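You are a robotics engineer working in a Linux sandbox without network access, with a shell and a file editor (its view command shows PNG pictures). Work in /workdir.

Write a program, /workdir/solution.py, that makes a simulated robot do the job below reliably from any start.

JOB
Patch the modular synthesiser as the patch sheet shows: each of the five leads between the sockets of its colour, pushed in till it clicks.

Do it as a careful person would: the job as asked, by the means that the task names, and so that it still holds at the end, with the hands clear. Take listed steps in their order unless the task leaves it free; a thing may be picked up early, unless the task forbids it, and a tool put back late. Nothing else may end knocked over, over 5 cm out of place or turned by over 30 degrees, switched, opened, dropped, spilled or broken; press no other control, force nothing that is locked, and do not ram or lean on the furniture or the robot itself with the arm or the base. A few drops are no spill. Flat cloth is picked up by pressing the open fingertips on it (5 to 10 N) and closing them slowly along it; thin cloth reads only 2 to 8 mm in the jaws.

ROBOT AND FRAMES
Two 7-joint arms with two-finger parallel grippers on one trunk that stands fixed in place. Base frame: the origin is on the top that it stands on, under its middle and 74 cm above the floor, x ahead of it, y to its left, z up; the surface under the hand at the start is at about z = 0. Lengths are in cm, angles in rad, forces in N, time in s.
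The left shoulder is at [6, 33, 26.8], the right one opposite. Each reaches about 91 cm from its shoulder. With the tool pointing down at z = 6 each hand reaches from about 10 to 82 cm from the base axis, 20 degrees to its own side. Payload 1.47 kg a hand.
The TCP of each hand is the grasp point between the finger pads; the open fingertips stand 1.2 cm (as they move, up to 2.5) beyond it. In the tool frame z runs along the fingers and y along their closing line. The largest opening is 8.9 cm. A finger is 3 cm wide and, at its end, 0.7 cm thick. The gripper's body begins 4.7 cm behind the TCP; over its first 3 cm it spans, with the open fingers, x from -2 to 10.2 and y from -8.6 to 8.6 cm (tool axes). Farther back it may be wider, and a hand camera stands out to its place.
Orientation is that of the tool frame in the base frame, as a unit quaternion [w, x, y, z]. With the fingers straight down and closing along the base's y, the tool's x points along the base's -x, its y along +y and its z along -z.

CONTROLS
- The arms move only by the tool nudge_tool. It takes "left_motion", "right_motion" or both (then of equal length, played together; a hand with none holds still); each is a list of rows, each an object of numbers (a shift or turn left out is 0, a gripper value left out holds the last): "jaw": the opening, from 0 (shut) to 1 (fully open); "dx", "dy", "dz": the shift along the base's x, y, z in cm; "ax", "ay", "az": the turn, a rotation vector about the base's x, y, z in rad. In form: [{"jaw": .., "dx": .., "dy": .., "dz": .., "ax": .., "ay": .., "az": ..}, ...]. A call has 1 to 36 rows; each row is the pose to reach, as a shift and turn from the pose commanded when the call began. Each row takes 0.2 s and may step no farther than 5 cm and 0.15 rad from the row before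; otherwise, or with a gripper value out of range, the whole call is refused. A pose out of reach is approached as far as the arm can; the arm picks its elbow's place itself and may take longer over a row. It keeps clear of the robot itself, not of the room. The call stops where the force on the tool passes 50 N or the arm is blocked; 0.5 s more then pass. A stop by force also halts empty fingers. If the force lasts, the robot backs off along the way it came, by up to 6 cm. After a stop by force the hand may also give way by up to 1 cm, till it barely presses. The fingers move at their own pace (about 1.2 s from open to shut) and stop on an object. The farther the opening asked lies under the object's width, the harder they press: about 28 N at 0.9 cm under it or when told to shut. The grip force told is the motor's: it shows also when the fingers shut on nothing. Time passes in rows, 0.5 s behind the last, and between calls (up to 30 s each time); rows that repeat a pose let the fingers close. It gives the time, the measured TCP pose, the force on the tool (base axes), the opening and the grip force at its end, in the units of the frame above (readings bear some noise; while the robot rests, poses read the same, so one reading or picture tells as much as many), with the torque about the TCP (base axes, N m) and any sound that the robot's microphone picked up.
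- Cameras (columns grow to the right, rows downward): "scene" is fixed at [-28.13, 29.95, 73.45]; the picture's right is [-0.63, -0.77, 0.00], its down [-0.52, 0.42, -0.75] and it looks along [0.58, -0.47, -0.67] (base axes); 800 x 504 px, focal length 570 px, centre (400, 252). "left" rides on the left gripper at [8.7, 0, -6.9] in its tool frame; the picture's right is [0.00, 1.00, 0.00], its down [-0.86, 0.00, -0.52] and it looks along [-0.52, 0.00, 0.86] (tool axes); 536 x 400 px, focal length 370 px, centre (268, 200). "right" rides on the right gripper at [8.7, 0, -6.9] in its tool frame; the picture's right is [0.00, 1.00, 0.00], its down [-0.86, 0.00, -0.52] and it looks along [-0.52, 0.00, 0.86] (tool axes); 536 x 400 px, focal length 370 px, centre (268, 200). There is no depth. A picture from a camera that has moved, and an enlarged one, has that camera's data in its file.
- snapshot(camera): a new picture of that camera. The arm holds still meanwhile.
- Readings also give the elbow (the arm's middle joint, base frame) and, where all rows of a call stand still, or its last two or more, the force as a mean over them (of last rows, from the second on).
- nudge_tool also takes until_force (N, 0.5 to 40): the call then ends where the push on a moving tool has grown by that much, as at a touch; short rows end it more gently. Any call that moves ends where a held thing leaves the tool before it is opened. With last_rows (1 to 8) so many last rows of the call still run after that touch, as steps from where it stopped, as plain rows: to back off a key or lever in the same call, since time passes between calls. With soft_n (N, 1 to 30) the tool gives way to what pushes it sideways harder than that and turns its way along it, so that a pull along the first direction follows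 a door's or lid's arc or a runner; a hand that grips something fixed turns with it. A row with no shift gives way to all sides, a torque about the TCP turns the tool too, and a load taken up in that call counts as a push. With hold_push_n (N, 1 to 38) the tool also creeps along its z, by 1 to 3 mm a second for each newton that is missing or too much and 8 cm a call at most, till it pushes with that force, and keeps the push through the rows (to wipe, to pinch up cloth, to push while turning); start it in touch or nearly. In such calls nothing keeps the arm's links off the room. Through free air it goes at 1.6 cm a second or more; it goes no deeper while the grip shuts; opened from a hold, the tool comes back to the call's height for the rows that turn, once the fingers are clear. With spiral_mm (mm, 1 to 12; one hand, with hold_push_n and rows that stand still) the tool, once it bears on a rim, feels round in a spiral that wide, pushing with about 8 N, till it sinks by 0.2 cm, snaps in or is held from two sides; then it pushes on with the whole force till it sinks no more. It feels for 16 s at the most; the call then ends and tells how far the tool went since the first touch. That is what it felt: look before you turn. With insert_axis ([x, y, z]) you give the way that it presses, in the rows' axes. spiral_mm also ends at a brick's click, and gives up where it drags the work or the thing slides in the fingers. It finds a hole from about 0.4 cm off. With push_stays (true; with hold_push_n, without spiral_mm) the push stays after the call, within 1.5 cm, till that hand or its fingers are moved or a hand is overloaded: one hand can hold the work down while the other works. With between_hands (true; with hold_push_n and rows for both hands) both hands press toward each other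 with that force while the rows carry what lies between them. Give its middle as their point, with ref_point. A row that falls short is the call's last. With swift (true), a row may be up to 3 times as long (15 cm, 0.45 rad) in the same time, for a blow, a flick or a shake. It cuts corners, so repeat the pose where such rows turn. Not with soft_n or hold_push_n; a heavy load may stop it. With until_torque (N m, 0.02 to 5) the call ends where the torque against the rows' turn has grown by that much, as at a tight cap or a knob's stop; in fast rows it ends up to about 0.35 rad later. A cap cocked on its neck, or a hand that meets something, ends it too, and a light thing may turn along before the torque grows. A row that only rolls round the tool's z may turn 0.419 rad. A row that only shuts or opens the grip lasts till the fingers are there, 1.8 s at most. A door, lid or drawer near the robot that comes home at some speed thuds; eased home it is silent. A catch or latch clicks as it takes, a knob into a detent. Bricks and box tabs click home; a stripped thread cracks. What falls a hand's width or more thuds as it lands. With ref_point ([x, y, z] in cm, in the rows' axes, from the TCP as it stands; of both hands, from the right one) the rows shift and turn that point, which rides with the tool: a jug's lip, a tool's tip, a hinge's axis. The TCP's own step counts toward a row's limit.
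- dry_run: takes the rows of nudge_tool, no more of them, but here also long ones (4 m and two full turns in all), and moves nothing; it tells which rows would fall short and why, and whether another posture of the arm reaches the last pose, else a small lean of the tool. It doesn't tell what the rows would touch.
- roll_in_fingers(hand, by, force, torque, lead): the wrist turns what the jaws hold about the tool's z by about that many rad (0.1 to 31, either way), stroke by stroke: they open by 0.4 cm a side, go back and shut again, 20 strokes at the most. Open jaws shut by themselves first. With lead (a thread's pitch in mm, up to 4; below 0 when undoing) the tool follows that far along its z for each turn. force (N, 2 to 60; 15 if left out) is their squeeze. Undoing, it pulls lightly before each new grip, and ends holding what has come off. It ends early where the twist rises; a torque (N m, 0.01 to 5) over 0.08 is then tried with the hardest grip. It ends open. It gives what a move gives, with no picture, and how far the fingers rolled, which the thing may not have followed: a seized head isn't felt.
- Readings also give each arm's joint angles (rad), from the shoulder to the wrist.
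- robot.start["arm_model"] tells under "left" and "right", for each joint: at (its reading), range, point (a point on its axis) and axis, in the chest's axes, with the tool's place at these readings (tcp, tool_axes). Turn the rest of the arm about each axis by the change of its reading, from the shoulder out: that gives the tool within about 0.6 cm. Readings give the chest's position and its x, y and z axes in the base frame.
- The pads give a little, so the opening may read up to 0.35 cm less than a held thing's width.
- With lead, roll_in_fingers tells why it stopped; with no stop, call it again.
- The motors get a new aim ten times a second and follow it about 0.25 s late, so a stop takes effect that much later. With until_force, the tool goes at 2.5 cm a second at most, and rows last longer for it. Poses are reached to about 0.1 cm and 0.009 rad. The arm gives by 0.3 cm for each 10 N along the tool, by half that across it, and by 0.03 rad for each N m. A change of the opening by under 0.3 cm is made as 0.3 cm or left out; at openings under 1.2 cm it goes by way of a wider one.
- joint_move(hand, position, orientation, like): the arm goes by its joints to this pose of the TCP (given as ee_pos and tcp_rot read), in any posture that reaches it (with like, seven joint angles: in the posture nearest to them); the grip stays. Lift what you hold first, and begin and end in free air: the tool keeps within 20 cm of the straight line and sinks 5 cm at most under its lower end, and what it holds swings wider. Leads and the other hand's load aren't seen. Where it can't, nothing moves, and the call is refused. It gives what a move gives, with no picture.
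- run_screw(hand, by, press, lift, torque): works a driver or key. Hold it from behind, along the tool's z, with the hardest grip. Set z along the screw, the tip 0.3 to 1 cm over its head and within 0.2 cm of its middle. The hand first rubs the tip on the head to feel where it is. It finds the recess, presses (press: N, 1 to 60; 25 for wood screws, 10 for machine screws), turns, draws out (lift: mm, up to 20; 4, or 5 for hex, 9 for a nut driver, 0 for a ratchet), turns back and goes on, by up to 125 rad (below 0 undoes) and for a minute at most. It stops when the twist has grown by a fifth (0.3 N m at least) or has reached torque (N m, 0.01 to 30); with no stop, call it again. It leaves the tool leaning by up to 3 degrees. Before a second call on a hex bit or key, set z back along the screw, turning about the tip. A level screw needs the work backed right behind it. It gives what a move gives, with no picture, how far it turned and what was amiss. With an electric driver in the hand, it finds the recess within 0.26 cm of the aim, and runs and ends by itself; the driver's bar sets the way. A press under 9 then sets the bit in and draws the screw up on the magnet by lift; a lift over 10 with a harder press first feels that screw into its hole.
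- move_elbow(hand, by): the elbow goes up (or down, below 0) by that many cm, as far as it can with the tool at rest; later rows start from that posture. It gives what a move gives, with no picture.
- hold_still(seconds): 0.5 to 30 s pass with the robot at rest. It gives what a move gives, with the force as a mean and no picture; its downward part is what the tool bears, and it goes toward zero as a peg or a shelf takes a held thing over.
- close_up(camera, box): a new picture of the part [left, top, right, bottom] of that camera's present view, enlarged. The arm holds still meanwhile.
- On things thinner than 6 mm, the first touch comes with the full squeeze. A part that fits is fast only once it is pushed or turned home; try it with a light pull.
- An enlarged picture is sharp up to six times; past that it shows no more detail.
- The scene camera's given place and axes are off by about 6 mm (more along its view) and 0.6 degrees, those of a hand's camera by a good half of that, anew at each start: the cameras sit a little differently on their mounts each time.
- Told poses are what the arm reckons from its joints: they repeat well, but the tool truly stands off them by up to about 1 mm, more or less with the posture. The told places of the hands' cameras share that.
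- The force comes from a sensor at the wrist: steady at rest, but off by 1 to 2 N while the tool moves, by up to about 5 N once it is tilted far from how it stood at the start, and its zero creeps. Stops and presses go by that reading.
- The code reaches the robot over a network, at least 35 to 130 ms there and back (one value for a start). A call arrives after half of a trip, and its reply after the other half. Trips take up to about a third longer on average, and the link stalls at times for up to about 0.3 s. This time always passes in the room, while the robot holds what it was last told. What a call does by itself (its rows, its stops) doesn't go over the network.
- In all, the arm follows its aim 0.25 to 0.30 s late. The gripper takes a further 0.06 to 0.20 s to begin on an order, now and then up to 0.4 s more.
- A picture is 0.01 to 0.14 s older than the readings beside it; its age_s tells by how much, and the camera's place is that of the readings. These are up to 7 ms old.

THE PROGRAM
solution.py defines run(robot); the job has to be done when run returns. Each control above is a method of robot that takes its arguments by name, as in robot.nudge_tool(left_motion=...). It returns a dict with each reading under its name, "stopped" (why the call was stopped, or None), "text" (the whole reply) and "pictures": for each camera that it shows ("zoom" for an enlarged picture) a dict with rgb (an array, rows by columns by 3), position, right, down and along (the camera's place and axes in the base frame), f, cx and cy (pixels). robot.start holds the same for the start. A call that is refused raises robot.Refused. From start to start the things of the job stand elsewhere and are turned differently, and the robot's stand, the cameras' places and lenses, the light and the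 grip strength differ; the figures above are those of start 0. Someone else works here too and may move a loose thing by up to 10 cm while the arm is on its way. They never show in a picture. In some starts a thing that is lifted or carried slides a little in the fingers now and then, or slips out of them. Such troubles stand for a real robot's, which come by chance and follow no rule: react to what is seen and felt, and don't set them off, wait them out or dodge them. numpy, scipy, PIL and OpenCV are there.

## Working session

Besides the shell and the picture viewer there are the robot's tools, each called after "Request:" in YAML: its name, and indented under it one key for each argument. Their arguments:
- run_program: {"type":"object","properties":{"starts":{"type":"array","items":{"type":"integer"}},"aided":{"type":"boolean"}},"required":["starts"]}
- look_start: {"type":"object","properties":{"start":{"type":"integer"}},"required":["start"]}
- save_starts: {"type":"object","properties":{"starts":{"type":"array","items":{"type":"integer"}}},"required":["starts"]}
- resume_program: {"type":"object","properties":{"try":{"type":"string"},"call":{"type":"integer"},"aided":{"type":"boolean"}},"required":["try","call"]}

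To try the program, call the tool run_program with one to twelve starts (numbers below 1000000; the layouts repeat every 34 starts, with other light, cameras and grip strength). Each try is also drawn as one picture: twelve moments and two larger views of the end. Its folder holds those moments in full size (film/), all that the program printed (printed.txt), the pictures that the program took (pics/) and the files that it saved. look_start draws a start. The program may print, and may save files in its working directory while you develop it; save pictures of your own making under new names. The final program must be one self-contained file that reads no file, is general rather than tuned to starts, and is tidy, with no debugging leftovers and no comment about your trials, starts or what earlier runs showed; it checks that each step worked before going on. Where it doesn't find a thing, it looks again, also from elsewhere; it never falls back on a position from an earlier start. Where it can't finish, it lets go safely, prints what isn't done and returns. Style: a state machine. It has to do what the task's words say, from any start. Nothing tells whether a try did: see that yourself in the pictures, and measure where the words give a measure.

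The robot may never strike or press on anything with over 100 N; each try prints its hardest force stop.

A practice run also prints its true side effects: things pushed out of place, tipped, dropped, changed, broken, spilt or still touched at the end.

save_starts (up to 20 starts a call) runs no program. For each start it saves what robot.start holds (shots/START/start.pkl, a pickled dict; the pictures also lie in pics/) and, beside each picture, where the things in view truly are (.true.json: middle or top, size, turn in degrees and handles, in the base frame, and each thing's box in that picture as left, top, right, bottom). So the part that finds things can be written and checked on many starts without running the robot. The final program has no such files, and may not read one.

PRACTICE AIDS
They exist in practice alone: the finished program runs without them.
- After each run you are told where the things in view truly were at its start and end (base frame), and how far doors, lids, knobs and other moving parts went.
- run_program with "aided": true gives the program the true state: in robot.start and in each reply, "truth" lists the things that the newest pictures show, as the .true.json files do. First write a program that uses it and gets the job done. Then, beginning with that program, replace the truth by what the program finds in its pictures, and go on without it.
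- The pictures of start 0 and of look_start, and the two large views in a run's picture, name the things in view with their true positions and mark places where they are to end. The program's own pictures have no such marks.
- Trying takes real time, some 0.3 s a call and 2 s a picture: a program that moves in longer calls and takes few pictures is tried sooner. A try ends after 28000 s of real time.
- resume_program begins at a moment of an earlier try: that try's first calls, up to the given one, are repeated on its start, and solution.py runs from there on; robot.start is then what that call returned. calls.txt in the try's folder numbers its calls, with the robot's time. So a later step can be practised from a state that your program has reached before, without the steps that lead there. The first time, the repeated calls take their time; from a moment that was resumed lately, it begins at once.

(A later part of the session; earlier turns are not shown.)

```bash
cd /workdir && cat src/j_job.py
```

```text
# ------------------------------------------------------------------ the job

MOST_STEPS, MOST_TROUBLES, MOST_TRIES = 160, 25, 12
ENTERED = 0.55  # a pin that is this deep is in its socket
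# The pushes on a plug: how far it may stand out to need none, and their force.
PUSHES = ((0.15, 28), (0.15, 30), (0.15, 32), (0.2, 34), (0.3, 36), (0.4, 0))


class State(enum.Enum):
    SURVEY = enum.auto()
    SEARCH = enum.auto()
    CHOOSE = enum.auto()
    FREE = enum.auto()
    CLEAR = enum.auto()
    PICK = enum.auto()
    CATCH = enum.auto()
    INSERT_FIRST = enum.auto()
    TAKE = enum.auto()
    INSERT_SECOND = enum.auto()
    VERIFY = enum.auto()
    RECOVER = enum.auto()
    UNPLUG = enum.auto()
    PUT_BACK = enum.auto()
    FINISH = enum.auto()
    DONE = enum.auto()


class Job:
    """The state machine.  Each state is the method of its name, and gives the next state."""

    def __init__(self, robot):
        self.room = Room()
        self.arms = Arms(robot, self.room)
        self.eyes = Eyes(self.arms, self.room)
        self.plan = Planner(self.arms, self.room)
        self.state = State.SURVEY
        self.steps = self.troubles = 0
        self.tries = dict.fromkeys(COLOURS, 0)
        self.patch, self.surveyed = None, set()
        self.seated = {}
        self.lying = {colour: [] for colour in COLOURS}
        self.piles, self.failed = set(), []
        # The synthesiser's own place, how often it may still be lifted, and the line of a lead that is caught.
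        self.place, self.lifts, self.caught = None, 3, NO_CORD
        # The lead in work: who holds and who inserts, and where its plugs sit in their hands.
        self.colour = self.ends = self.target = self.pinched = self.hanging = self.held = None
        self.holder, self.inserter = self.holders = HANDS
        self.setbacks, self.missed = 0, []

    def run(self):
        while self.state is not State.DONE:
            self.step()

    def step(self):
        self.steps += 1
        if self.steps > MOST_STEPS or self.troubles > MOST_TROUBLES:
            self.state = State.FINISH
        try:
            self.state = getattr(self, self.state.name.lower())()
        except Trouble as trouble:
            print(f"{self.state.name}: {trouble}")
            self.troubles += 1
            self.setbacks += 1
            self.state = State.RECOVER

    def missing(self):
        """The leads that are not in yet: from right to left, and short ones before those that arch over them."""
        ranks = {c: (SOCKETS[ends, 1].max(), -SOCKETS[ends, 1].min()) for c, ends in self.patch.items()}
        return sorted((c for c, ends in self.patch.items() if any(i not in self.seated for i in ends)),
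                      key=ranks.get)

    def ends_for(self, holder):
        """The sockets of the lead in work, in the order in which they are filled."""
        return sorted(self.patch[self.colour], key=lambda i: (i not in self.seated, SIDE[holder] * SOCKETS[i][1]))

    # Finding things.

    def survey(self):
        """Find the synthesiser, read the sheet and note where the plugs lie."""
        arms = self.arms
        if self.steps == 1:
            arms.move({h: shifted(arms.pose[h], (-8 * (arms.pose[h][0] > 25), 0, 7)) for h in HANDS})
        for hand in HANDS:
            arms.go_home(hand)
        hand = HANDS[self.troubles % 2 - 1]
        self.eyes.find_synth(hand)
        self.patch = self.patch or self.eyes.read_patch(hand)
        for hand in (hand, OTHER[hand]):
            if hand not in self.surveyed:
                self.eyes.calibrate(hand)
                self.scan(hand)
                self.surveyed.add(hand)
            arms.go_home(hand)
        self.place = self.room.synth.origin
        return State.CHOOSE

    def search(self):
        """Look over the table again for leads that are not where they were."""
        self.relocate(self.holder)
        for hand in (self.holder, self.inserter):
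            if not all(self.lying[colour] for colour in self.missing()):
                self.scan(hand, thorough=True)
            self.arms.go_home(hand)
        for colour in self.missing():
            self.tries[colour] += 3 * (not self.lying[colour])
        return State.CHOOSE

    def relocate(self, hand):
        """Find the synthesiser anew from above."""
        self.arms.go_home(OTHER[hand])
        if not any(self.eyes.place_synth(view, 0.3, self.seated) for view in self.eyes.panel_views(hand)):
            self.eyes.find_synth(hand)

    def scan(self, hand, thorough=False):
        """Note the plugs that lie on one hand's side."""
        for count, view in enumerate(self.eyes.table_views(hand), 1):
            self.note(view)
            counts = [len(self.lying[colour]) for colour in self.missing()]
            if count >= 2 and 1 not in counts and not (thorough and 0 in counts):
                break

    def note(self, view, sure=None):
        """Note the plugs that a picture shows.  `sure` is one of the lead in work that is already known."""
        found = {colour: self.eyes.lying_plugs(view, colour)[:2] for colour in self.missing()}
        if sure:
            found[self.colour] = distinct([sure] + found[self.colour], 1.15)[:2]
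        self.piles |= tangles(view, found)
        for colour, plugs in found.items():
            for plug in self.lying[colour]:
                if all(np.linalg.norm(plug.front - new.front) > 2.5 for new in plugs):
                    plugs.append(plug)
            self.lying[colour] = plugs[:2]

    def loops(self):
        return np.concatenate([lead_line(self.lying[colour]) for colour in self.missing()] + [self.caught])

    def choose(self):
        """Decide on the next lead, the plug to take and the hand that takes it."""
        todo = [colour for colour in self.missing() if self.tries[colour] < MOST_TRIES]
        if not todo or "pop" in self.arms.sounds:
            return State.VERIFY
        if self.lifts and foot_gap(self.room.synth, self.loops()) < SNAG_GAP:
            return State.FREE
        for colour in todo:
            if any(socket in self.seated for socket in self.patch[colour]):
                self.colour, self.setbacks = colour, 0
                self.tries[colour] += 2
                return State.UNPLUG
        seen = [colour for colour in todo if self.lying[colour]]
        if not seen:
            return State.SEARCH
        self.colour = min(seen, key=lambda c: sum((upper, c) in self.piles for upper in seen) + self.tries[c] // 3)
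        self.tries[self.colour] += 1
        self.setbacks, self.missed, self.hanging = 0, [], HANGING
        self.holders = self.plan.holders(self.ends_for, self.seated)
        for plug in self.lying[self.colour]:
            plug.neighbours &= set(todo)
        way = first(self.plan.seizures(self.lying[self.colour], self.holders, self.others(), self.failed))
        if way is None:
            self.lying[self.colour] = []
            raise Trouble(f"the {self.colour} lead is out of reach")
        self.holder, direct, *self.target = way
        self.inserter, self.ends = OTHER[self.holder], self.ends_for(self.holder)
        return State.PICK if direct else State.CLEAR

    # Taking a lead from the table.

    def seize(self):
        """Close the holder's fingers on the chosen plug.  Gives it in their frame, or None if it lies otherwise."""
        arms, hand, (expected, part, angles, posture) = self.arms, self.holder, self.target
        _, radius, jaw = PARTS_TO_TAKE[part]
        arms.go_home(self.inserter)
        arms.grip(hand, LOOK_JAW)
        self.swing(hand, posture)
        self.lying[self.colour].remove(expected)
        foreseen = table_grip(expected, part, angles, self.others())[1]
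        plug, view = self.eyes.refine_lying(hand, self.colour, expected)
        self.failed.append((part, (plug or expected).front))
        if plug is None:
            arms.grip(hand, OPENING)
            self.note(self.eyes.look(hand))
            return None
        self.note(view, plug)
        grip, overlap = table_grip(plug, part, angles, [other for other in self.others() if other is not plug])
        _, near, _ = table_approach(grip, 0)
        if overlap > foreseen + 0.1 or part == "pin" and plug.neighbours \
                or not arms.can_follow(hand, [near, grip], jaw):
            return None
        self.lying[self.colour] = []
        arms.move({hand: near}, jaw, rest=3)
        if arms.move({hand: shifted(grip, 1.2 * UP)}, step=1.0, until_force=4):
            raise Trouble("something is in the way of the plug")
        if arms.move({hand: grip}, step=0.15, until_force=3):
            arms.move({hand: shifted(arms.pose[hand], 0.1 * UP)})
        arms.grip(hand, 0)
        self.expect_width(hand, radius)
        return between_pads(plug.in_tool(arms.pose[hand]))

    def swing(self, hand, posture, floor=0.0, cord=NO_CORD):
        """Bring an arm to a posture, with its tool above `floor` and clear of the points of a cord."""
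        self.room.cord = cord
        try:
            if not self.arms.swing(hand, posture, lambda place: place[2] > floor):
                raise Trouble(f"the {hand} hand has no clear way")
        finally:
            self.room.cord = NO_CORD

    def holds(self, hand, radius):
        return -0.2 < self.arms.width[hand] - 2 * radius < 0.15

    def expect_width(self, hand, radius):
        if not self.holds(hand, radius):
            raise Trouble(f"the {hand} hand does not hold the {self.colour} plug")

    def draw(self, hand, poses):
        """Move a hand that holds a lead, but do not pull hard on it."""
        start = self.arms.pose[hand][:3] * (1, 1, 0)
        for pose in poses:
            if self.arms.move({hand: pose}, step=1.5, until_force=4.5):
                foot = min(self.room.synth.to_base(FEET), key=lambda foot: np.linalg.norm(foot - start))
                if np.linalg.norm(foot - start) < 22:
                    self.caught = np.linspace(start, foot, 20)
                raise Trouble(f"the {self.colour} lead is caught")

    @contextlib.contextmanager
    def or_back(self, hand):
        """If what is done with it fails, a plug just taken from the table goes back there."""
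        down = self.arms.pose[hand]
        try:
            yield
        except Trouble:
            if self.holds(hand, PIN_RADIUS) or self.holds(hand, BARREL_RADIUS):
                self.arms.move({hand: shifted(down, 1.0 * UP)}, step=1.5, until_force=6)
            raise

    def others(self):
        return [plug for colour in self.missing() for plug in self.lying[colour]]

    def set_down(self, hand, held, steps):
        """Lay a held plug on the table and leave it there."""
        arms = self.arms
        self.draw(hand, steps[:-1])
        arms.move({hand: steps[-1]}, step=0.3, until_force=3)
        laid = held.in_base(arms.pose[hand])
        self.lying[self.colour] = [Plug(np.r_[laid.front[:2], BARREL_RADIUS], heading(azimuth_of(laid.axis)))]
        arms.grip(hand, arms.width[hand] + 1.2)
        arms.leave(hand, [shifted(arms.pose[hand], 12 * UP)])

    def clear(self):
        """Move a plug to where its pin can be pinched."""
        others = [plug for plug in self.others() if plug is not self.target[0]]
        # The lead's other plug follows along its cord.
        others += [Plug(plug.along(10), plug.axis) for plug in self.lying[self.colour] if plug in others]
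        held = self.seize()
        if held is not None:
            steps = self.plan.clearing(self.holder, held, self.holders, others)
            if steps is None:
                self.held, self.holder, self.inserter = held, self.inserter, self.holder
                return State.PUT_BACK
            with self.or_back(self.holder):
                self.set_down(self.holder, held, steps)
        return State.CHOOSE

    def pick(self):
        """The holder pinches a plug's pin and lifts the lead off the table."""
        arms, hand = self.arms, self.holder
        pinched = self.seize()
        if pinched is None:
            return State.CHOOSE
        with self.or_back(hand):
            self.draw(hand, [shifted(arms.pose[hand], 5.5 * UP)])
            self.draw(hand, self.plan.lift(hand))
        self.pinched = pinched
        return State.CATCH

    def free(self):
        """A lead lies round a foot of the synthesiser: both hands lift that and set it down a little aside."""
        arms, loops = self.arms, self.loops()
        self.lifts, self.caught = self.lifts - 1, NO_CORD
        for berth in self.plan.berths(self.place, loops):
            plan = self.plan.shifting(berth, self.others())
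            if plan:
                break
        else:
            return State.CHOOSE
        postures, touches = plan
        for hand in HANDS:
            arms.grip(hand, LOOK_JAW)
            self.swing(hand, postures[hand])
        for hand, touch in touches.items():
            if arms.move({hand: cheek_approach(touch)[1]}, step=1.5, until_force=4) \
                    or not arms.move({hand: shifted(touch, -heading(touch[3]))}, step=0.15, until_force=2.5):
                raise Trouble(f"the {hand} hand does not meet the synthesiser's end")
        for colour, plugs in self.lying.items():
            if foot_gap(self.room.synth, lead_line(plugs)) < SNAG_GAP:
                self.lying[colour] = []
        arms.carry_between({hand: -heading(touch[3]) for hand, touch in touches.items()},
                           berth - self.room.synth.origin)
        self.room.synth = Frame(*berth[:2], self.room.synth.yaw)
        arms.move({hand: shifted(arms.pose[hand], 14 * UP) for hand in HANDS}, step=2.5, attempts=0)
        return State.SEARCH

    # Plugging a lead in.

    def catch(self):
        """The inserter takes the plug that hangs free."""
        arms, holder, hand = self.arms, self.holder, self.inserter
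        plan = first(self.plan.catches(holder, self.ends, self.seated, self.pinched, self.hanging, self.missed))
        if plan is None:
            raise Trouble("there is no place to catch the plug")
        hang, azimuth, postures = plan
        self.swing(holder, postures[holder], min(LIFT_Z, arms.pose[holder][2], hang[2]) - 3)
        arms.grip(hand, LOOK_JAW)
        self.swing(hand, postures[hand], cord=hanging_cord(self.hanging, hang))
        self.missed.append(azimuth - hang[3])
        plug, seen = self.hanging_plug(azimuth)
        self.hanging = plug.in_tool(arms.pose[holder])
        grip = catch_grip(plug, azimuth)
        if grip is None or not arms.can_follow(hand, catch_approach(grip)[2:], CATCH_JAW):
            self.missed.pop()
            raise Trouble(f"the {self.colour} plug hangs awry")
        slant = slant_of(plug.in_tool(grip))
        plug, _ = self.eyes.plug_in_air(hand, self.colour, plug, catch_approach(grip)[2:3], (0.2, 0.2, 0.2, 6), seen)
        if plug is None:
            raise Trouble(f"the {self.colour} plug does not hang still")
        self.grasp(plug, barrel_grip(plug, azimuth, max(slant, CATCH_SLANT)))
        self.missed.pop()
        return State.INSERT_FIRST

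    def hanging_plug(self, azimuth):
        """Find the hanging plug from two sides.  It may still swing, and a kinked cord holds it higher and aside."""
        expected = self.hanging.in_base(self.arms.pose[self.holder])
        for wait, rise, doubt in ((1, 0, (2.2, 2.2, 0.8, 6)), (3, 1, (3.2, 3.2, 1.5, 9)), (5, 3, (3.2, 3.2, 2, 10))):
            self.arms.call("hold_still", seconds=wait)
            self.expect_width(self.holder, PIN_RADIUS)
            guess = Plug(expected.front + rise * UP, expected.axis)
            poses = catch_approach(barrel_grip(guess, azimuth, CATCH_SLANT))[:2]
            if self.arms.can_follow(self.inserter, poses):
                plug, seen = self.eyes.plug_in_air(self.inserter, self.colour, guess, poses, doubt)
                if plug is not None:
                    return plug, seen
        raise Trouble(f"the {self.colour} plug does not hang in view")

    def grasp(self, plug, grip, jaw=CATCH_JAW):
        """Close the inserter's fingers on a plug's barrel."""
        arms, hand = self.arms, self.inserter
        if abs(arms.width[hand] - jaw) > 0.3:
            arms.grip(hand, jaw)
        if arms.move({hand: grip}, step=1.0, until_force=4):
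            raise Trouble("something is in the way of the plug")
        held = between_pads(plug.in_tool(arms.pose[hand]))
        arms.grip(hand, 0)
        self.expect_width(hand, BARREL_RADIUS)
        self.held = held

    def insert_first(self):
        arms, socket = self.arms, self.ends[0]
        for steps, postures in self.plan.carries(self.holder, socket, self.held, self.seated, arms.q):
            if first(self.plan.takes(self.holder, self.ends, self.seated, self.pinched, postures)):
                break
        else:
            raise Trouble("there is no way to the socket")
        for step in steps[:2]:
            arms.move(step, step=2.5)
            self.expect_width(self.holder, PIN_RADIUS)
        self.insert(socket, {self.holder: steps[2][self.holder]})
        here = arms.pose[self.inserter]
        arms.leave(self.inserter, [shifted(here, 7 * heading(here[3]) + 2 * UP)])
        return State.TAKE

    def take(self):
        """The inserter takes the second plug over from the holder."""
        arms, holder, hand = self.arms, self.holder, self.inserter
        plan = first(self.plan.takes(holder, self.ends, self.seated, self.pinched, arms.q))
        if plan is None:
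            raise Trouble("there is no place to hand the plug over")
        offer, angles, posture = plan
        arms.move({holder: offer}, step=2.5)
        plug = self.pinched.in_base(arms.pose[holder])
        self.swing(hand, posture, cord=np.array([self.plan.socket(self.ends[0], z) for z in range(4, 20, 2)]
                                                + [plug.along(-d) for d in (0, 2, 4)]))
        arms.grip(hand, LOOK_JAW)
        self.expect_width(holder, PIN_RADIUS)
        plug, _ = self.eyes.plug_in_air(hand, self.colour, plug, take_approach(barrel_grip(plug, *angles))[1:3],
                                        (0.4, 0.4, 0.4, 9))
        if plug is None:
            raise Trouble(f"the {self.colour} plug is not to be seen")
        self.pinched = plug.in_tool(arms.pose[holder])
        grip = take_grip(plug, angles, arms.pose[holder])
        if grip is None or not arms.can_follow(hand, take_approach(grip)[3:], BARREL_JAW):
            raise Trouble(f"the {self.colour} plug has turned in the fingers")
        arms.move({hand: take_approach(grip)[3]}, BARREL_JAW)
        self.grasp(plug, grip, BARREL_JAW)
        self.pinched = None
        arms.grip(holder, PIN_JAW)
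        arms.move({holder: backed(arms.pose[holder], x=3, z=-3)}, step=1.5)
        arms.go_home(holder)
        return State.INSERT_SECOND

    def insert_second(self):
        arms, hand = self.arms, self.inserter
        anchor = self.plan.socket(self.ends[0], 3)
        # Where no straight way leads there, the arm changes its posture within the cord's reach.
        poses = self.plan.second(hand, self.ends, self.held, self.seated, arms.q) or first(
            poses for poses in self.plan.descents(self.ends, self.held, self.seated)
            if arms.travel(hand, shifted(poses[0], 3 * UP), poses, BARREL_JAW,
                           lambda place: np.linalg.norm(place - anchor) < 24))
        if poses is None:
            raise Trouble("there is no way to the socket")
        for pose in poses[:2]:
            arms.move({hand: pose}, step=2.0)
        self.insert(self.ends[1], {})
        return State.CHOOSE

    def insert(self, socket, escort):
        """Push the held plug home from above its socket, and leave it."""
        arms, hand = self.arms, self.inserter
        self.expect_width(hand, BARREL_RADIUS)
        view = self.eyes.look(hand)
        if not self.eyes.follow_synth(view, self.seated) and self.setbacks % 2 == 0:
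            self.eyes.place_synth(view, 0.3, self.seated)
            raise Trouble("the synthesiser has moved")
        mouth = self.aim(socket, escort)
        if not self.push(mouth):
            raise Trouble(f"the {self.colour} plug does not click in")
        self.seated[socket], self.held, self.setbacks = self.colour, None, 0
        self.room.cord_height = 20.0
        arms.leave(hand, retreat(arms.pose[hand]))

    def aim(self, socket, escort):
        """Find where the pin's tip is, by a touch on the panel and a look.  Gives the socket's mouth."""
        arms, hand = self.arms, self.inserter
        azimuth = arms.pose[hand][3]

        def tip_at(point):
            return upright(self.held, point + PIN_LENGTH * UP, azimuth)

        spot = self.room.synth.to_base(SOCKETS[socket] - (1.4, 0), PANEL_Z)
        if arms.move({hand: tip_at(spot + 1.2 * UP), **escort}, step=1.5, until_force=5):
            arms.move({hand: shifted(arms.pose[hand], 0.3 * UP)})
        if not arms.move({hand: tip_at(spot - 1.0 * UP)}, step=0.1, until_force=3):
            raise Trouble("the pin does not meet the panel")
        touch = arms.pose[hand]
        arms.move({hand: shifted(touch, self.plan.socket(socket, 0.8) - spot)}, step=0.6, rest=1)
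        held, view = self.eyes.held_plug(hand, self.colour, self.held, PANEL_Z + arms.pose[hand][2] - touch[2])
        if held.score > 0.52:
            self.held = held
        if held is not self.held or not 0 < slant_of(held) < 38:
            raise Trouble(f"the {self.colour} plug sits badly in the fingers")
        return self.eyes.socket_place(view, socket)

    def push(self, mouth):
        """Bring the pin gently into its socket, push hard, and let go.  Tells whether it clicked home."""
        arms, hand = self.arms, self.inserter
        slant = slant_of(self.held) + (-0.5, -4, 3)[self.setbacks % 3]
        above = pose_at(mouth + 0.25 * UP, arms.pose[hand][3], slant, ref=self.held.along(PIN_LENGTH))
        arms.move({hand: above}, step=0.3, until_force=3)
        self.expect_width(hand, BARREL_RADIUS)
        arms.sounds.discard("snap")
        zero = arms.force[hand]
        arms.move({hand: shifted(above, -1.5 * UP)}, step=0.08, attempts=0, until_force=10)
        if self.depth() < ENTERED:
            arms.move({hand: shifted(arms.pose[hand], max(0, self.depth()) * UP)})
            arms.feel_for_hole(hand, 6 if self.setbacks else 4)
        if self.depth() < ENTERED:
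            return False
        for attempt, (slack, force) in enumerate(PUSHES):
            if attempt or not self.firm():
                arms.grip(hand, BARREL_JAW)
                standing = self.eyes.standing_plug(hand, self.colour, mouth)
                if "snap" in arms.sounds and standing.front[2] < PANEL_Z + slack:
                    return True
                grip = barrel_grip(standing, above[3], TAKE_SLANT, spare=0.5 if attempt else 0.3)
                arms.move({hand: grip}, step=1.0)
                self.held, zero = between_pads(standing.in_tool(arms.pose[hand])), arms.force[hand]
                arms.grip(hand, 0)
                self.expect_width(hand, BARREL_RADIUS)
            if attempt and force:
                self.rock(mouth, (-1) ** attempt)
            if force:
                arms.press(hand, zero, force, lowest_corner(arms.pose[hand]) - PANEL_Z)
        return False

    def rock(self, mouth, sign):
        """Rock the held plug in its socket, so that it does not bind on one side."""
        arms, hand = self.arms, self.inserter
        azimuth, tilt, roll = arms.pose[hand][3:]
        pivot = to_tool(arms.pose[hand], mouth - 0.5 * UP)
        for lean in (3.5, -3.5, 0):
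            arms.move({hand: pose_at(mouth - 0.5 * UP, azimuth, tilt + sign * lean, roll, pivot)}, rest=1, attempts=0)

    def firm(self):
        """Whether the held plug can be pushed home as it sits in the fingers."""
        pose = self.arms.pose[self.inserter]
        return slant_of(self.held) < 19 and lowest_corner(pose) > self.held.in_base(pose).front[2] + 0.05

    def depth(self):
        """How far the held plug's tip is under the panel."""
        return PANEL_Z - self.held.in_base(self.arms.pose[self.inserter]).along(PIN_LENGTH)[2]

    # Checking and putting things right.

    def verify(self):
        """See from above that no plug has come out again."""
        self.relocate(self.inserter)
        popped = "pop" in self.arms.sounds
        self.arms.sounds.clear()
        empty = self.eyes.empty_sockets(self.inserter, self.seated, 1 if popped else 3)
        # A white plug in the shade looks much like a bare socket, so it takes a sound to doubt it.
        for socket in [i for i in empty if self.seated[i] != "white"] or (empty[-1:] if popped else []):
            print(f"The {self.seated.pop(socket)} lead has come out.")
        return State.CHOOSE if any(self.tries[c] < MOST_TRIES for c in self.missing()) else State.FINISH

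    def withdraw(self, hand):
        """Open a hand and take it out of the way."""
        arms = self.arms
        if not arms.at_home(hand):
            arms.grip(hand, max(BARREL_JAW, arms.width[hand]))
            arms.leave(hand, retreat(arms.pose[hand]))
            arms.go_home(hand)

    def recover(self):
        """Take the empty hands out of the way, and go on from what the others still hold."""
        arms = self.arms
        arms.call("hold_still", seconds=1)
        started = self.ends is not None and [socket in self.seated for socket in self.ends] == [True, False]
        if self.held and self.holds(self.inserter, BARREL_RADIUS):
            arms.leave(self.inserter, [shifted(arms.pose[self.inserter], max(0, self.depth() + 4) * UP)])
        else:
            self.held = None
        if self.held and (self.setbacks > 6 or not 0 < slant_of(self.held) < 38):
            self.held = None
        if not self.holds(self.holder, PIN_RADIUS) or self.setbacks > 6:
            self.pinched = None
        if self.held and not started and self.pinched and self.setbacks % 3 == 0:
            self.held = None
        if not self.held:
            self.withdraw(self.inserter)
        if self.pinched:
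            return State.TAKE if started else State.INSERT_FIRST if self.held else State.CATCH
        self.withdraw(self.holder)
        if self.held:
            return State.INSERT_SECOND if started else State.PUT_BACK
        if len(self.surveyed) < 2:
            return State.SURVEY
        return State.CHOOSE if started else State.SEARCH

    def unplug(self):
        """Pull out the one seated plug of a lead whose other plug is loose."""
        self.ends = self.ends_for(self.holder)
        arms, socket = self.arms, self.ends[0]
        self.relocate(self.inserter)
        held, taken = held_at(CATCH_SLANT), set(self.seated) - {socket}
        mate = self.plan.socket(socket) + (0, SIDE[self.holder], 0)
        for hand, azimuth in itertools.product((self.inserter, self.holder),
                                               self.plan.azimuths(socket, held, mate, taken)):
            grip, near, above = self.plan.descent(socket, held, azimuth, (0,))
            if first(arms.stances(hand, above, arms.home, [near, grip, shifted(grip, 30 * UP)], BARREL_JAW)):
                break
        else:
            raise Trouble("there is no way to the plug")
        self.holder, self.inserter = OTHER[hand], hand
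        arms.go_home(self.holder)
        arms.grip(hand, CATCH_JAW)
        if not arms.travel(hand, above, [near, grip, shifted(grip, 30 * UP)], BARREL_JAW):
            raise Trouble("there is no way to the plug")
        arms.move({hand: near}, step=1.5)
        self.grasp(Plug(self.plan.socket(socket), -UP), grip)
        arms.move({hand: shifted(grip, 2.5 * UP)}, step=0.5)
        arms.sounds.discard("pop")
        del self.seated[socket]
        return State.PUT_BACK

    def put_back(self):
        """Lay the lead that hangs from the inserter on the table, to begin anew with it."""
        arms, hand = self.arms, self.inserter
        self.lying[self.colour] = []
        holders = self.plan.holders(self.ends_for, self.seated)
        posture, steps = self.plan.laying(hand, self.held, holders, self.others())
        self.draw(hand, [shifted(arms.pose[hand], 5 * UP)])
        self.draw(hand, self.plan.lift(hand))
        self.swing(hand, posture, LIFT_Z - 4)
        self.set_down(hand, self.held, steps)
        self.held = None
        return State.CHOOSE

    def finish(self):
        """Take both hands clear and tell what is not done."""
        for hand in (self.inserter, self.holder):
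            try:
                self.withdraw(hand)
            except Trouble as trouble:
                print(trouble)
        missing = self.missing() if self.patch else COLOURS
        print("Not patched: " + ", ".join(missing) if missing else "All five leads are patched.")
        return State.DONE


def run(robot):
    Job(robot).run()
```

```bash
cd /workdir && cat src/b_motion.py
```

```text
# ------------------------------------------------------------------- motion

SHEET_HALF, SHEET_DEPTH, SHEET_HEIGHT = 21.0, 10.6, 29.5
SHEET_LEAN = np.radians(15.0)
NO_CORD = np.zeros((0, 3))
MAST = np.array([(0, 0, 2, 4.6), (0, 0, 6, 4.0)]
                + [(x, 0, 9.3, 3.0) for x in (5.2, 2, -2, -7)]
                + [(-0.27 * h, 0, 10 + h, 3.0) for h in range(4, 56, 5)]
                + [(-12, 0, 74, 9.0)])


def box_distance(points, low, high):
    beyond = np.maximum(np.asarray(low) - points, points - np.asarray(high))
    return np.linalg.norm(np.maximum(beyond, 0), axis=-1) + np.minimum(beyond.max(-1), 0)


def ball_distance(a, a_radii, b, b_radii):
    return (np.linalg.norm(a[:, None] - b[None], axis=-1) - a_radii[:, None] - b_radii).min()


def anywhere(place):
    return True


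class Room:
    """What the arms have to keep clear of."""

    def __init__(self):
        self.synth = None
        self.sheet = None
        self.cord_height = 0.0
        self.cord = NO_CORD

    def hides(self, eye, point):
        """Whether something that stands on the table is in the way of a look at a point."""
        points = point + np.linspace(0, 1, 60)[:, None] ** 2 * (eye - point)
        shoulders = np.array([(6, 33), (6, -33), (0, 0)])
        radii = np.where(points[:, 2:] < 3, [7.6, 7.6, 5.2], [5.5, 5.5, 3.5])
        hidden = (np.linalg.norm(points[:, None, :2] - shoulders, axis=-1) < radii).any(1)
        hidden &= points[:, 2] < 25
        hidden |= box_distance(self.synth.to_local(points), np.r_[-CASE_HALF, 0], np.r_[CASE_HALF, 5.1]) < 0
        if self.sheet is not None:
            hidden |= self.sheet_distance(points) <= 0
        return hidden.any()

    def sheet_distance(self, points):
        """The distance from the sheet and from the wall behind it."""
        if self.sheet is None:
            return np.minimum(box_distance(points, (35, -45, 0), (60, 35, 30)), 44 - points[:, 0])
        x, y, z = self.sheet.to_local(points).T
        face = z * np.sin(SHEET_LEAN) - x * np.cos(SHEET_LEAN)
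        outside = np.maximum(np.c_[face, np.abs(y) - SHEET_HALF, z - SHEET_HEIGHT], 0)
        behind, aside, _ = (points - self.sheet.origin).T
        return np.minimum(np.linalg.norm(outside, axis=1), SHEET_DEPTH - 0.5 - 0.04 * np.abs(aside) - behind)

    def clearance(self, balls, working):
        """The least gap of one arm.  A working hand may come near its work."""
        points, radii = balls[MOVING], RADII[MOVING]
        gap = ball_distance(points, radii, MAST[:, :3], MAST[:, 3])
        gap = min(gap, (self.sheet_distance(points) - radii).min())
        if len(self.cord) and not working:
            gap = min(gap, ball_distance(points, radii, self.cord, 1.5))
        low = points[:, 2] - radii - (0.0 if working else 6.0)
        gap = min(gap, low[:-6].min() if working else low.min())
        if self.synth is not None:
            local = self.synth.to_local(points)
            top = PANEL_Z - 0.4 if working else max(KNOB_Z, self.cord_height)
            case = box_distance(local, np.r_[-CASE_HALF, 0], np.r_[CASE_HALF, top])
            knobs = box_distance(local, (3.6, -13.4, 0), (5.2, 13.4, KNOB_Z))
            gap = min(gap, (np.minimum(case, knobs) - radii).min())
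        return gap


class Arms:
    """Both arms: readings, checked straight moves and routes through free air."""

    def __init__(self, robot, room):
        self.robot, self.room = robot, room
        chest = np.array(robot.start["chest position"])
        self.chain = {h: Chain(robot.start["arm_model"][h], chest) for h in HANDS}
        self.pose = {h: np.array([0, 0, 0, 180.0, 0, 0]) for h in HANDS}
        self.q, self.width, self.force = {}, {}, {}
        self.random = np.random.default_rng(0)
        self.sounds = set()
        self.refused = {h: [] for h in HANDS}
        self._read(robot.start)
        self.home = {h: self.chain[h].posture(np.array([25, 50 * SIDE[h], 40, 45 * SIDE[h], 0, 0]), 0)
                     for h in HANDS}

    def _read(self, reply):
        for hand in HANDS:
            w, x, y, z = reply[hand + "_tcp_rot"]
            axes = Rotation.from_quat([x, y, z, w]).as_matrix()
            self.pose[hand] = np.r_[reply[hand + "_ee_pos"], angles_of(axes, self.pose[hand][3])]
            self.q[hand] = np.array(reply[hand + "_joint angles"], float)
            self.width[hand] = reply[hand + "_grip_width"]
            self.force[hand] = np.array(reply[hand + "_wrist_force"], float)

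    def call(self, control, **arguments):
        try:
            reply = getattr(self.robot, control)(**arguments)
        except self.robot.Refused as refusal:
            raise Trouble(f"{control} was refused: {refusal}")
        if "left_ee_pos" in reply:
            self._read(reply)
        self.sounds.update(re.findall(r"\w+", " ".join(re.findall(r"heard:(.*)", reply["text"]))))
        return reply

    # Foreseeing moves.

    def gap(self, q, working=False, openings=None, moving=HANDS):
        """The least gap of the moving arms to the room, themselves and the other arm."""
        openings = {**self.width, **(openings or {})}
        balls = {h: self.chain[h].balls(q[h], openings[h]) for h in q}
        gaps = []
        for hand, b in balls.items():
            if hand in moving:
                gaps.append(self.room.clearance(b, working))
                gaps.append(ball_distance(b[FOREHAND], RADII[FOREHAND], b[TRUNK], RADII[TRUNK]) - 1.2)
        if len(balls) == 2:
            keep = slice(0, -8) if working else slice(None)
            left, right = balls["left"], balls["right"]
            gaps.append(ball_distance(left[keep], RADII[keep], right, RADII))
            gaps.append(ball_distance(left, RADII, right[keep], RADII[keep]))
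            gaps.append(ball_distance(left[ARM], RADII[ARM], right[ARM], RADII[ARM]) - 1.5)
            for a, b in ((left, right), (right, left)):  # the robot keeps this much from its upper arms
                gaps.append(ball_distance(a[FOREHAND], RADII[FOREHAND], b[TRUNK], RADII[TRUNK]) - 5.6)
        return min(gaps)

    def shuns(self, hand, q):
        """Whether a posture lies near one to which the arm has refused to go."""
        return any(np.abs(q - posture).max() < 0.15 for posture in self.refused[hand])

    def trace(self, steps, q, openings=None, margin=0.1):
        """The joint angles after straight moves near the work, or None where they would not do."""
        q = dict(q)
        for goals in steps:
            starts = {h: self.pose_of(h, q[h], goals[h][3]) for h in goals}
            least = min(margin, self.gap(q, True, openings, goals) - 0.1)
            slack = {h: min(0.03, self.chain[h].slack(q[h]) - 0.01) for h in goals}
            count = max(row_count(starts[h], goals[h], 4.0, 10.0) for h in goals)
            for i in range(1, count + 1):
                for hand in goals:
                    before = q[hand]
                    q[hand] = self.chain[hand].solve(starts[hand] + (goals[hand] - starts[hand]) * i / count, before)
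                    if q[hand] is None or self.chain[hand].slack(q[hand]) < slack[hand] \
                            or np.abs(q[hand] - before).max() > 0.7:
                        return None
                if self.gap(q, True, openings, goals) < least:
                    return None
        return q

    def pose_of(self, hand, q, near):
        tcp, axes = self.chain[hand].forward(q)[:2]
        return np.r_[tcp, angles_of(axes, near)]

    def can_follow(self, hand, poses, jaw=None):
        """Whether a hand can go straight through some poses from where it is."""
        return self.trace([{hand: pose} for pose in poses], self.q, {hand: jaw or self.width[hand]}) is not None

    def stances(self, hand, pose, others, then=(), jaw=None):
        """Postures for a pose from which the moves `then` are possible too, with those they end in."""
        openings = {hand: jaw or self.width[hand]}
        for swivel in (0, 0.7, -0.7):
            q = {**others, hand: self.chain[hand].posture(pose, swivel)}
            if q[hand] is not None and self.gap(q, True, openings, [hand]) > 1.0 and not self.shuns(hand, q[hand]):
                last = self.trace([{hand: p} for p in then], q, openings, 0.25)
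                if last:
                    yield q[hand], last[hand]

    def swings(self, hand, start, goal, margin, within):
        """Whether one arm can go from one posture straight to another through free air."""
        count = int(np.ceil((np.abs(goal - start) * (16, 16, 12, 12, 7, 7, 3)).max())) + 1
        shares = np.arange(1, count + 1) / count
        for share in np.r_[shares[2::3], shares[::3], shares[1::3]]:
            q = start + (goal - start) * share
            if self.shuns(hand, q) or not within(self.chain[hand].forward(q)[0]) \
                    or self.gap({**self.q, hand: q}, moving=[hand]) < margin:
                return False
        return True

    def route(self, hand, goal, within):
        """Postures that lead an arm to a posture, its tool keeping to places that `within` allows, or None."""
        start = self.q[hand]
        margin = min([1.5] + [self.gap({**self.q, hand: q}, moving=[hand]) - 0.4 for q in (start, goal)])
        if self.swings(hand, start, goal, margin, within):
            return [goal]
        trees = [[start]], [[goal]]
        for attempt in range(90):
            share = self.random.uniform(-0.1, 1.1, 7) if attempt > 1 else np.full(7, attempt)
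            via = start + (goal - start) * share
            via[1:6] = (-0.8, 0, 2.0, 0, 1.85) + self.random.normal(0, min(0.3, 0.03 * attempt), 5)
            if attempt % 3 == 2:
                via[0] += self.random.normal(0, 0.6)
            if self.chain[hand].slack(via) < 0.1 or self.gap({**self.q, hand: via}, moving=[hand]) < 1.5:
                continue
            ways = []
            for tree in trees:
                near = sorted(tree, key=lambda way: np.abs(way[-1] - via)[:6].sum() + len(way))[:3]
                ways.append(next((w + [via] for w in near if self.swings(hand, w[-1], via, margin, within)), None))
                if ways[-1]:
                    tree.append(ways[-1])
            if all(ways):
                return ways[0][1:] + ways[1][-2::-1]
        return None

    # Moving.

    def travel(self, hand, goal, then=(), jaw=None, within=anywhere):
        """Bring a hand through free air to a pose from which the moves `then` are possible.

        Tells whether there was a way.
        """
        return any(self.swing(hand, q, within) for q, _ in self.stances(hand, goal, self.q, then, jaw))

    def swing(self, hand, goal, within=anywhere):
        """Bring an arm through free air to a posture.  Tells whether there was a way."""
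        for _ in range(3):
            way = None if self.shuns(hand, goal) else self.route(hand, goal, within)
            if way is None or all(self.swing_straight(hand, via) for via in way):
                return way is not None
        return False

    def swing_straight(self, hand, goal):
        """Turn the joints to a posture.  Tells whether the arm agreed to."""
        start = self.q[hand]
        count = int(np.ceil(np.abs(goal - start)[:6].max() / 1.0))
        for i in range(1, count + 1):
            q = start + (goal - start) * i / count
            tcp, axes = self.chain[hand].forward(q)[:2]
            x, y, z, w = Rotation.from_matrix(axes).as_quat()
            try:
                reply = self.call("joint_move", hand=hand, position=tcp.tolist(),
                                  orientation=[w, x, y, z], like=q.tolist())
            except Trouble:
                self.refused[hand] += [p for p in (q, (q + self.q[hand]) / 2)
                                       if min(np.abs(p - safe).max() for safe in (self.q[hand], self.home[hand])) > 0.2]
                return False
            if reply["stopped"]:
                raise Trouble(reply["stopped"])
        return True

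    def move(self, goals, jaw=None, step=4.0, rest=0, attempts=2, **options):
        """Move in a straight line.  Tells whether a touch that was felt for ended it."""
        goals = {h: np.r_[g[:3], self.pose[h][3] + wrap(g[3] - self.pose[h][3]), g[4:]]
                 for h, g in goals.items()}
        starts = {h: self.pose[h].copy() for h in goals}
        count = max(row_count(starts[h], goals[h], step, 7.5) for h in goals)
        shares = list(np.arange(1, count + 1) / count) + [1.0] * rest
        for first in range(0, len(shares), 36):
            part = shares[first:first + 36]
            motion = {h + "_motion": self.rows(h, [starts[h] + (goals[h] - starts[h]) * s
                                                   for s in part], jaw) for h in goals}
            reply = self.call("nudge_tool", **motion, **options)
            if reply["stopped"]:
                if "until_force" in options and "left the tool" not in reply["stopped"]:
                    return True
                raise Trouble(reply["stopped"])
        for hand, goal in goals.items():
            if attempts and (np.linalg.norm(self.pose[hand][:3] - goal[:3]) > 0.5
                             or np.abs(wrap(self.pose[hand][3:] - goal[3:])).max() > 3):
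                if attempts == 1:
                    raise Trouble(f"the {hand} hand fell short")
                return self.move(goals, jaw, step, rest, attempts - 1, **options)
        return False

    def rows(self, hand, poses, jaw=None):
        here = self.pose[hand]
        back = axes_of(here).T
        rows = []
        for pose in poses:
            values = np.r_[pose[:3] - here[:3], rotvec_of(axes_of(pose) @ back)]
            rows.append(dict(zip(("dx", "dy", "dz", "ax", "ay", "az"), map(float, values))))
            if jaw is not None:
                rows[-1]["jaw"] = float(jaw / OPENING)
        return rows

    def grip(self, hand, opening):
        """Set the fingers and tell how far apart they came to rest."""
        self.call("nudge_tool", **{hand + "_motion": [{"jaw": float(min(1, opening / OPENING))}] * 3})
        return self.width[hand]

    def feel_for_hole(self, hand, width):
        """Press down gently and feel round, so many mm wide, till the tool sinks."""
        self.call("nudge_tool", **{hand + "_motion": [{}] * 5}, hold_push_n=10, spiral_mm=width, insert_axis=[0, 0, -1])

    def nudge(self, shifts, step=1.0):
        """Shift hands from where they were told to be, however a load bends them."""
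        count = max(int(np.ceil(np.linalg.norm(shift) / step)) for shift in shifts.values())
        reply = self.call("nudge_tool", **{
            hand + "_motion": [dict(zip(("dx", "dy", "dz"), map(float, shift * share)))
                               for share in np.linspace(0, 1, max(1, count) + 1)[1:]]
            for hand, shift in shifts.items()})
        if reply["stopped"]:
            raise Trouble(reply["stopped"])

    def press(self, hand, zero, force, travel):
        """Push down in small steps till it clicks home, giving way to what pushes the tool sideways.

        `zero` is the force read without a load.  It ends at a force, or after so much travel.
        """
        start, bent, pushing = self.pose[hand][:3], np.zeros(3), 0
        for _ in range(24):
            load = self.force[hand] - zero
            home = "snap" in self.sounds and pushing and load[2] > max(pushing, 16)
            if home or load[2] > force or start[2] - self.pose[hand][2] > travel:
                break
            step = np.r_[np.clip(0.012 * load[:2], -0.1, 0.1), -0.16 if load[2] < 15 else -0.1]
            pushing = "snap" in self.sounds and load[2] + 1.5
            self.nudge({hand: step})
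            bent += step
        self.nudge({hand: self.pose[hand][:3] - start - bent})

    def carry_between(self, inward, shift):
        """Squeeze what both hands touch, lift it a little and set it down again aside."""
        zero = dict(self.force)
        for _ in range(8):
            squeeze = min((zero[hand] - self.force[hand]) @ inward[hand] for hand in HANDS)
            if squeeze > 17:
                break
            self.nudge({hand: (0.2 if squeeze < 6 else 0.08) * inward[hand] for hand in HANDS}, 0.1)
        else:
            raise Trouble("the hands get no hold on the synthesiser")
        for way, step in ((2.5 * UP, 0.4), (shift, 0.5), (-2.0 * UP, 0.4), (-0.5 * UP, 0.1)):
            self.nudge(dict.fromkeys(HANDS, way), step)
        self.nudge({hand: -2 * inward[hand] for hand in HANDS}, 0.25)

    def at_home(self, hand):
        return np.abs(self.q[hand] - self.home[hand]).max() < 0.12

    def go_home(self, hand):
        if not self.at_home(hand) and not self.swing(hand, self.home[hand]):
            raise Trouble(f"the {hand} hand has no way back")

    def leave(self, hand, poses):
        """Go through poses that lead away from the work, as far as the arm gets."""
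        for pose in poses:
            here = self.pose[hand]
            reachable = (here + (pose - here) * share for share in (1, 0.7, 0.4, 0.2))
            goal = next((p for p in reachable if self.can_follow(hand, [p])), None)
            if goal is not None:
                self.move({hand: goal}, step=1.5, attempts=0)


def row_count(start, goal, step, angle):
    change = goal - start
    spin = np.hypot(change[3], change[4]) + abs(change[5])
    return max(1, int(np.ceil(max(np.linalg.norm(change[:3]) / step, spin / angle))))
```

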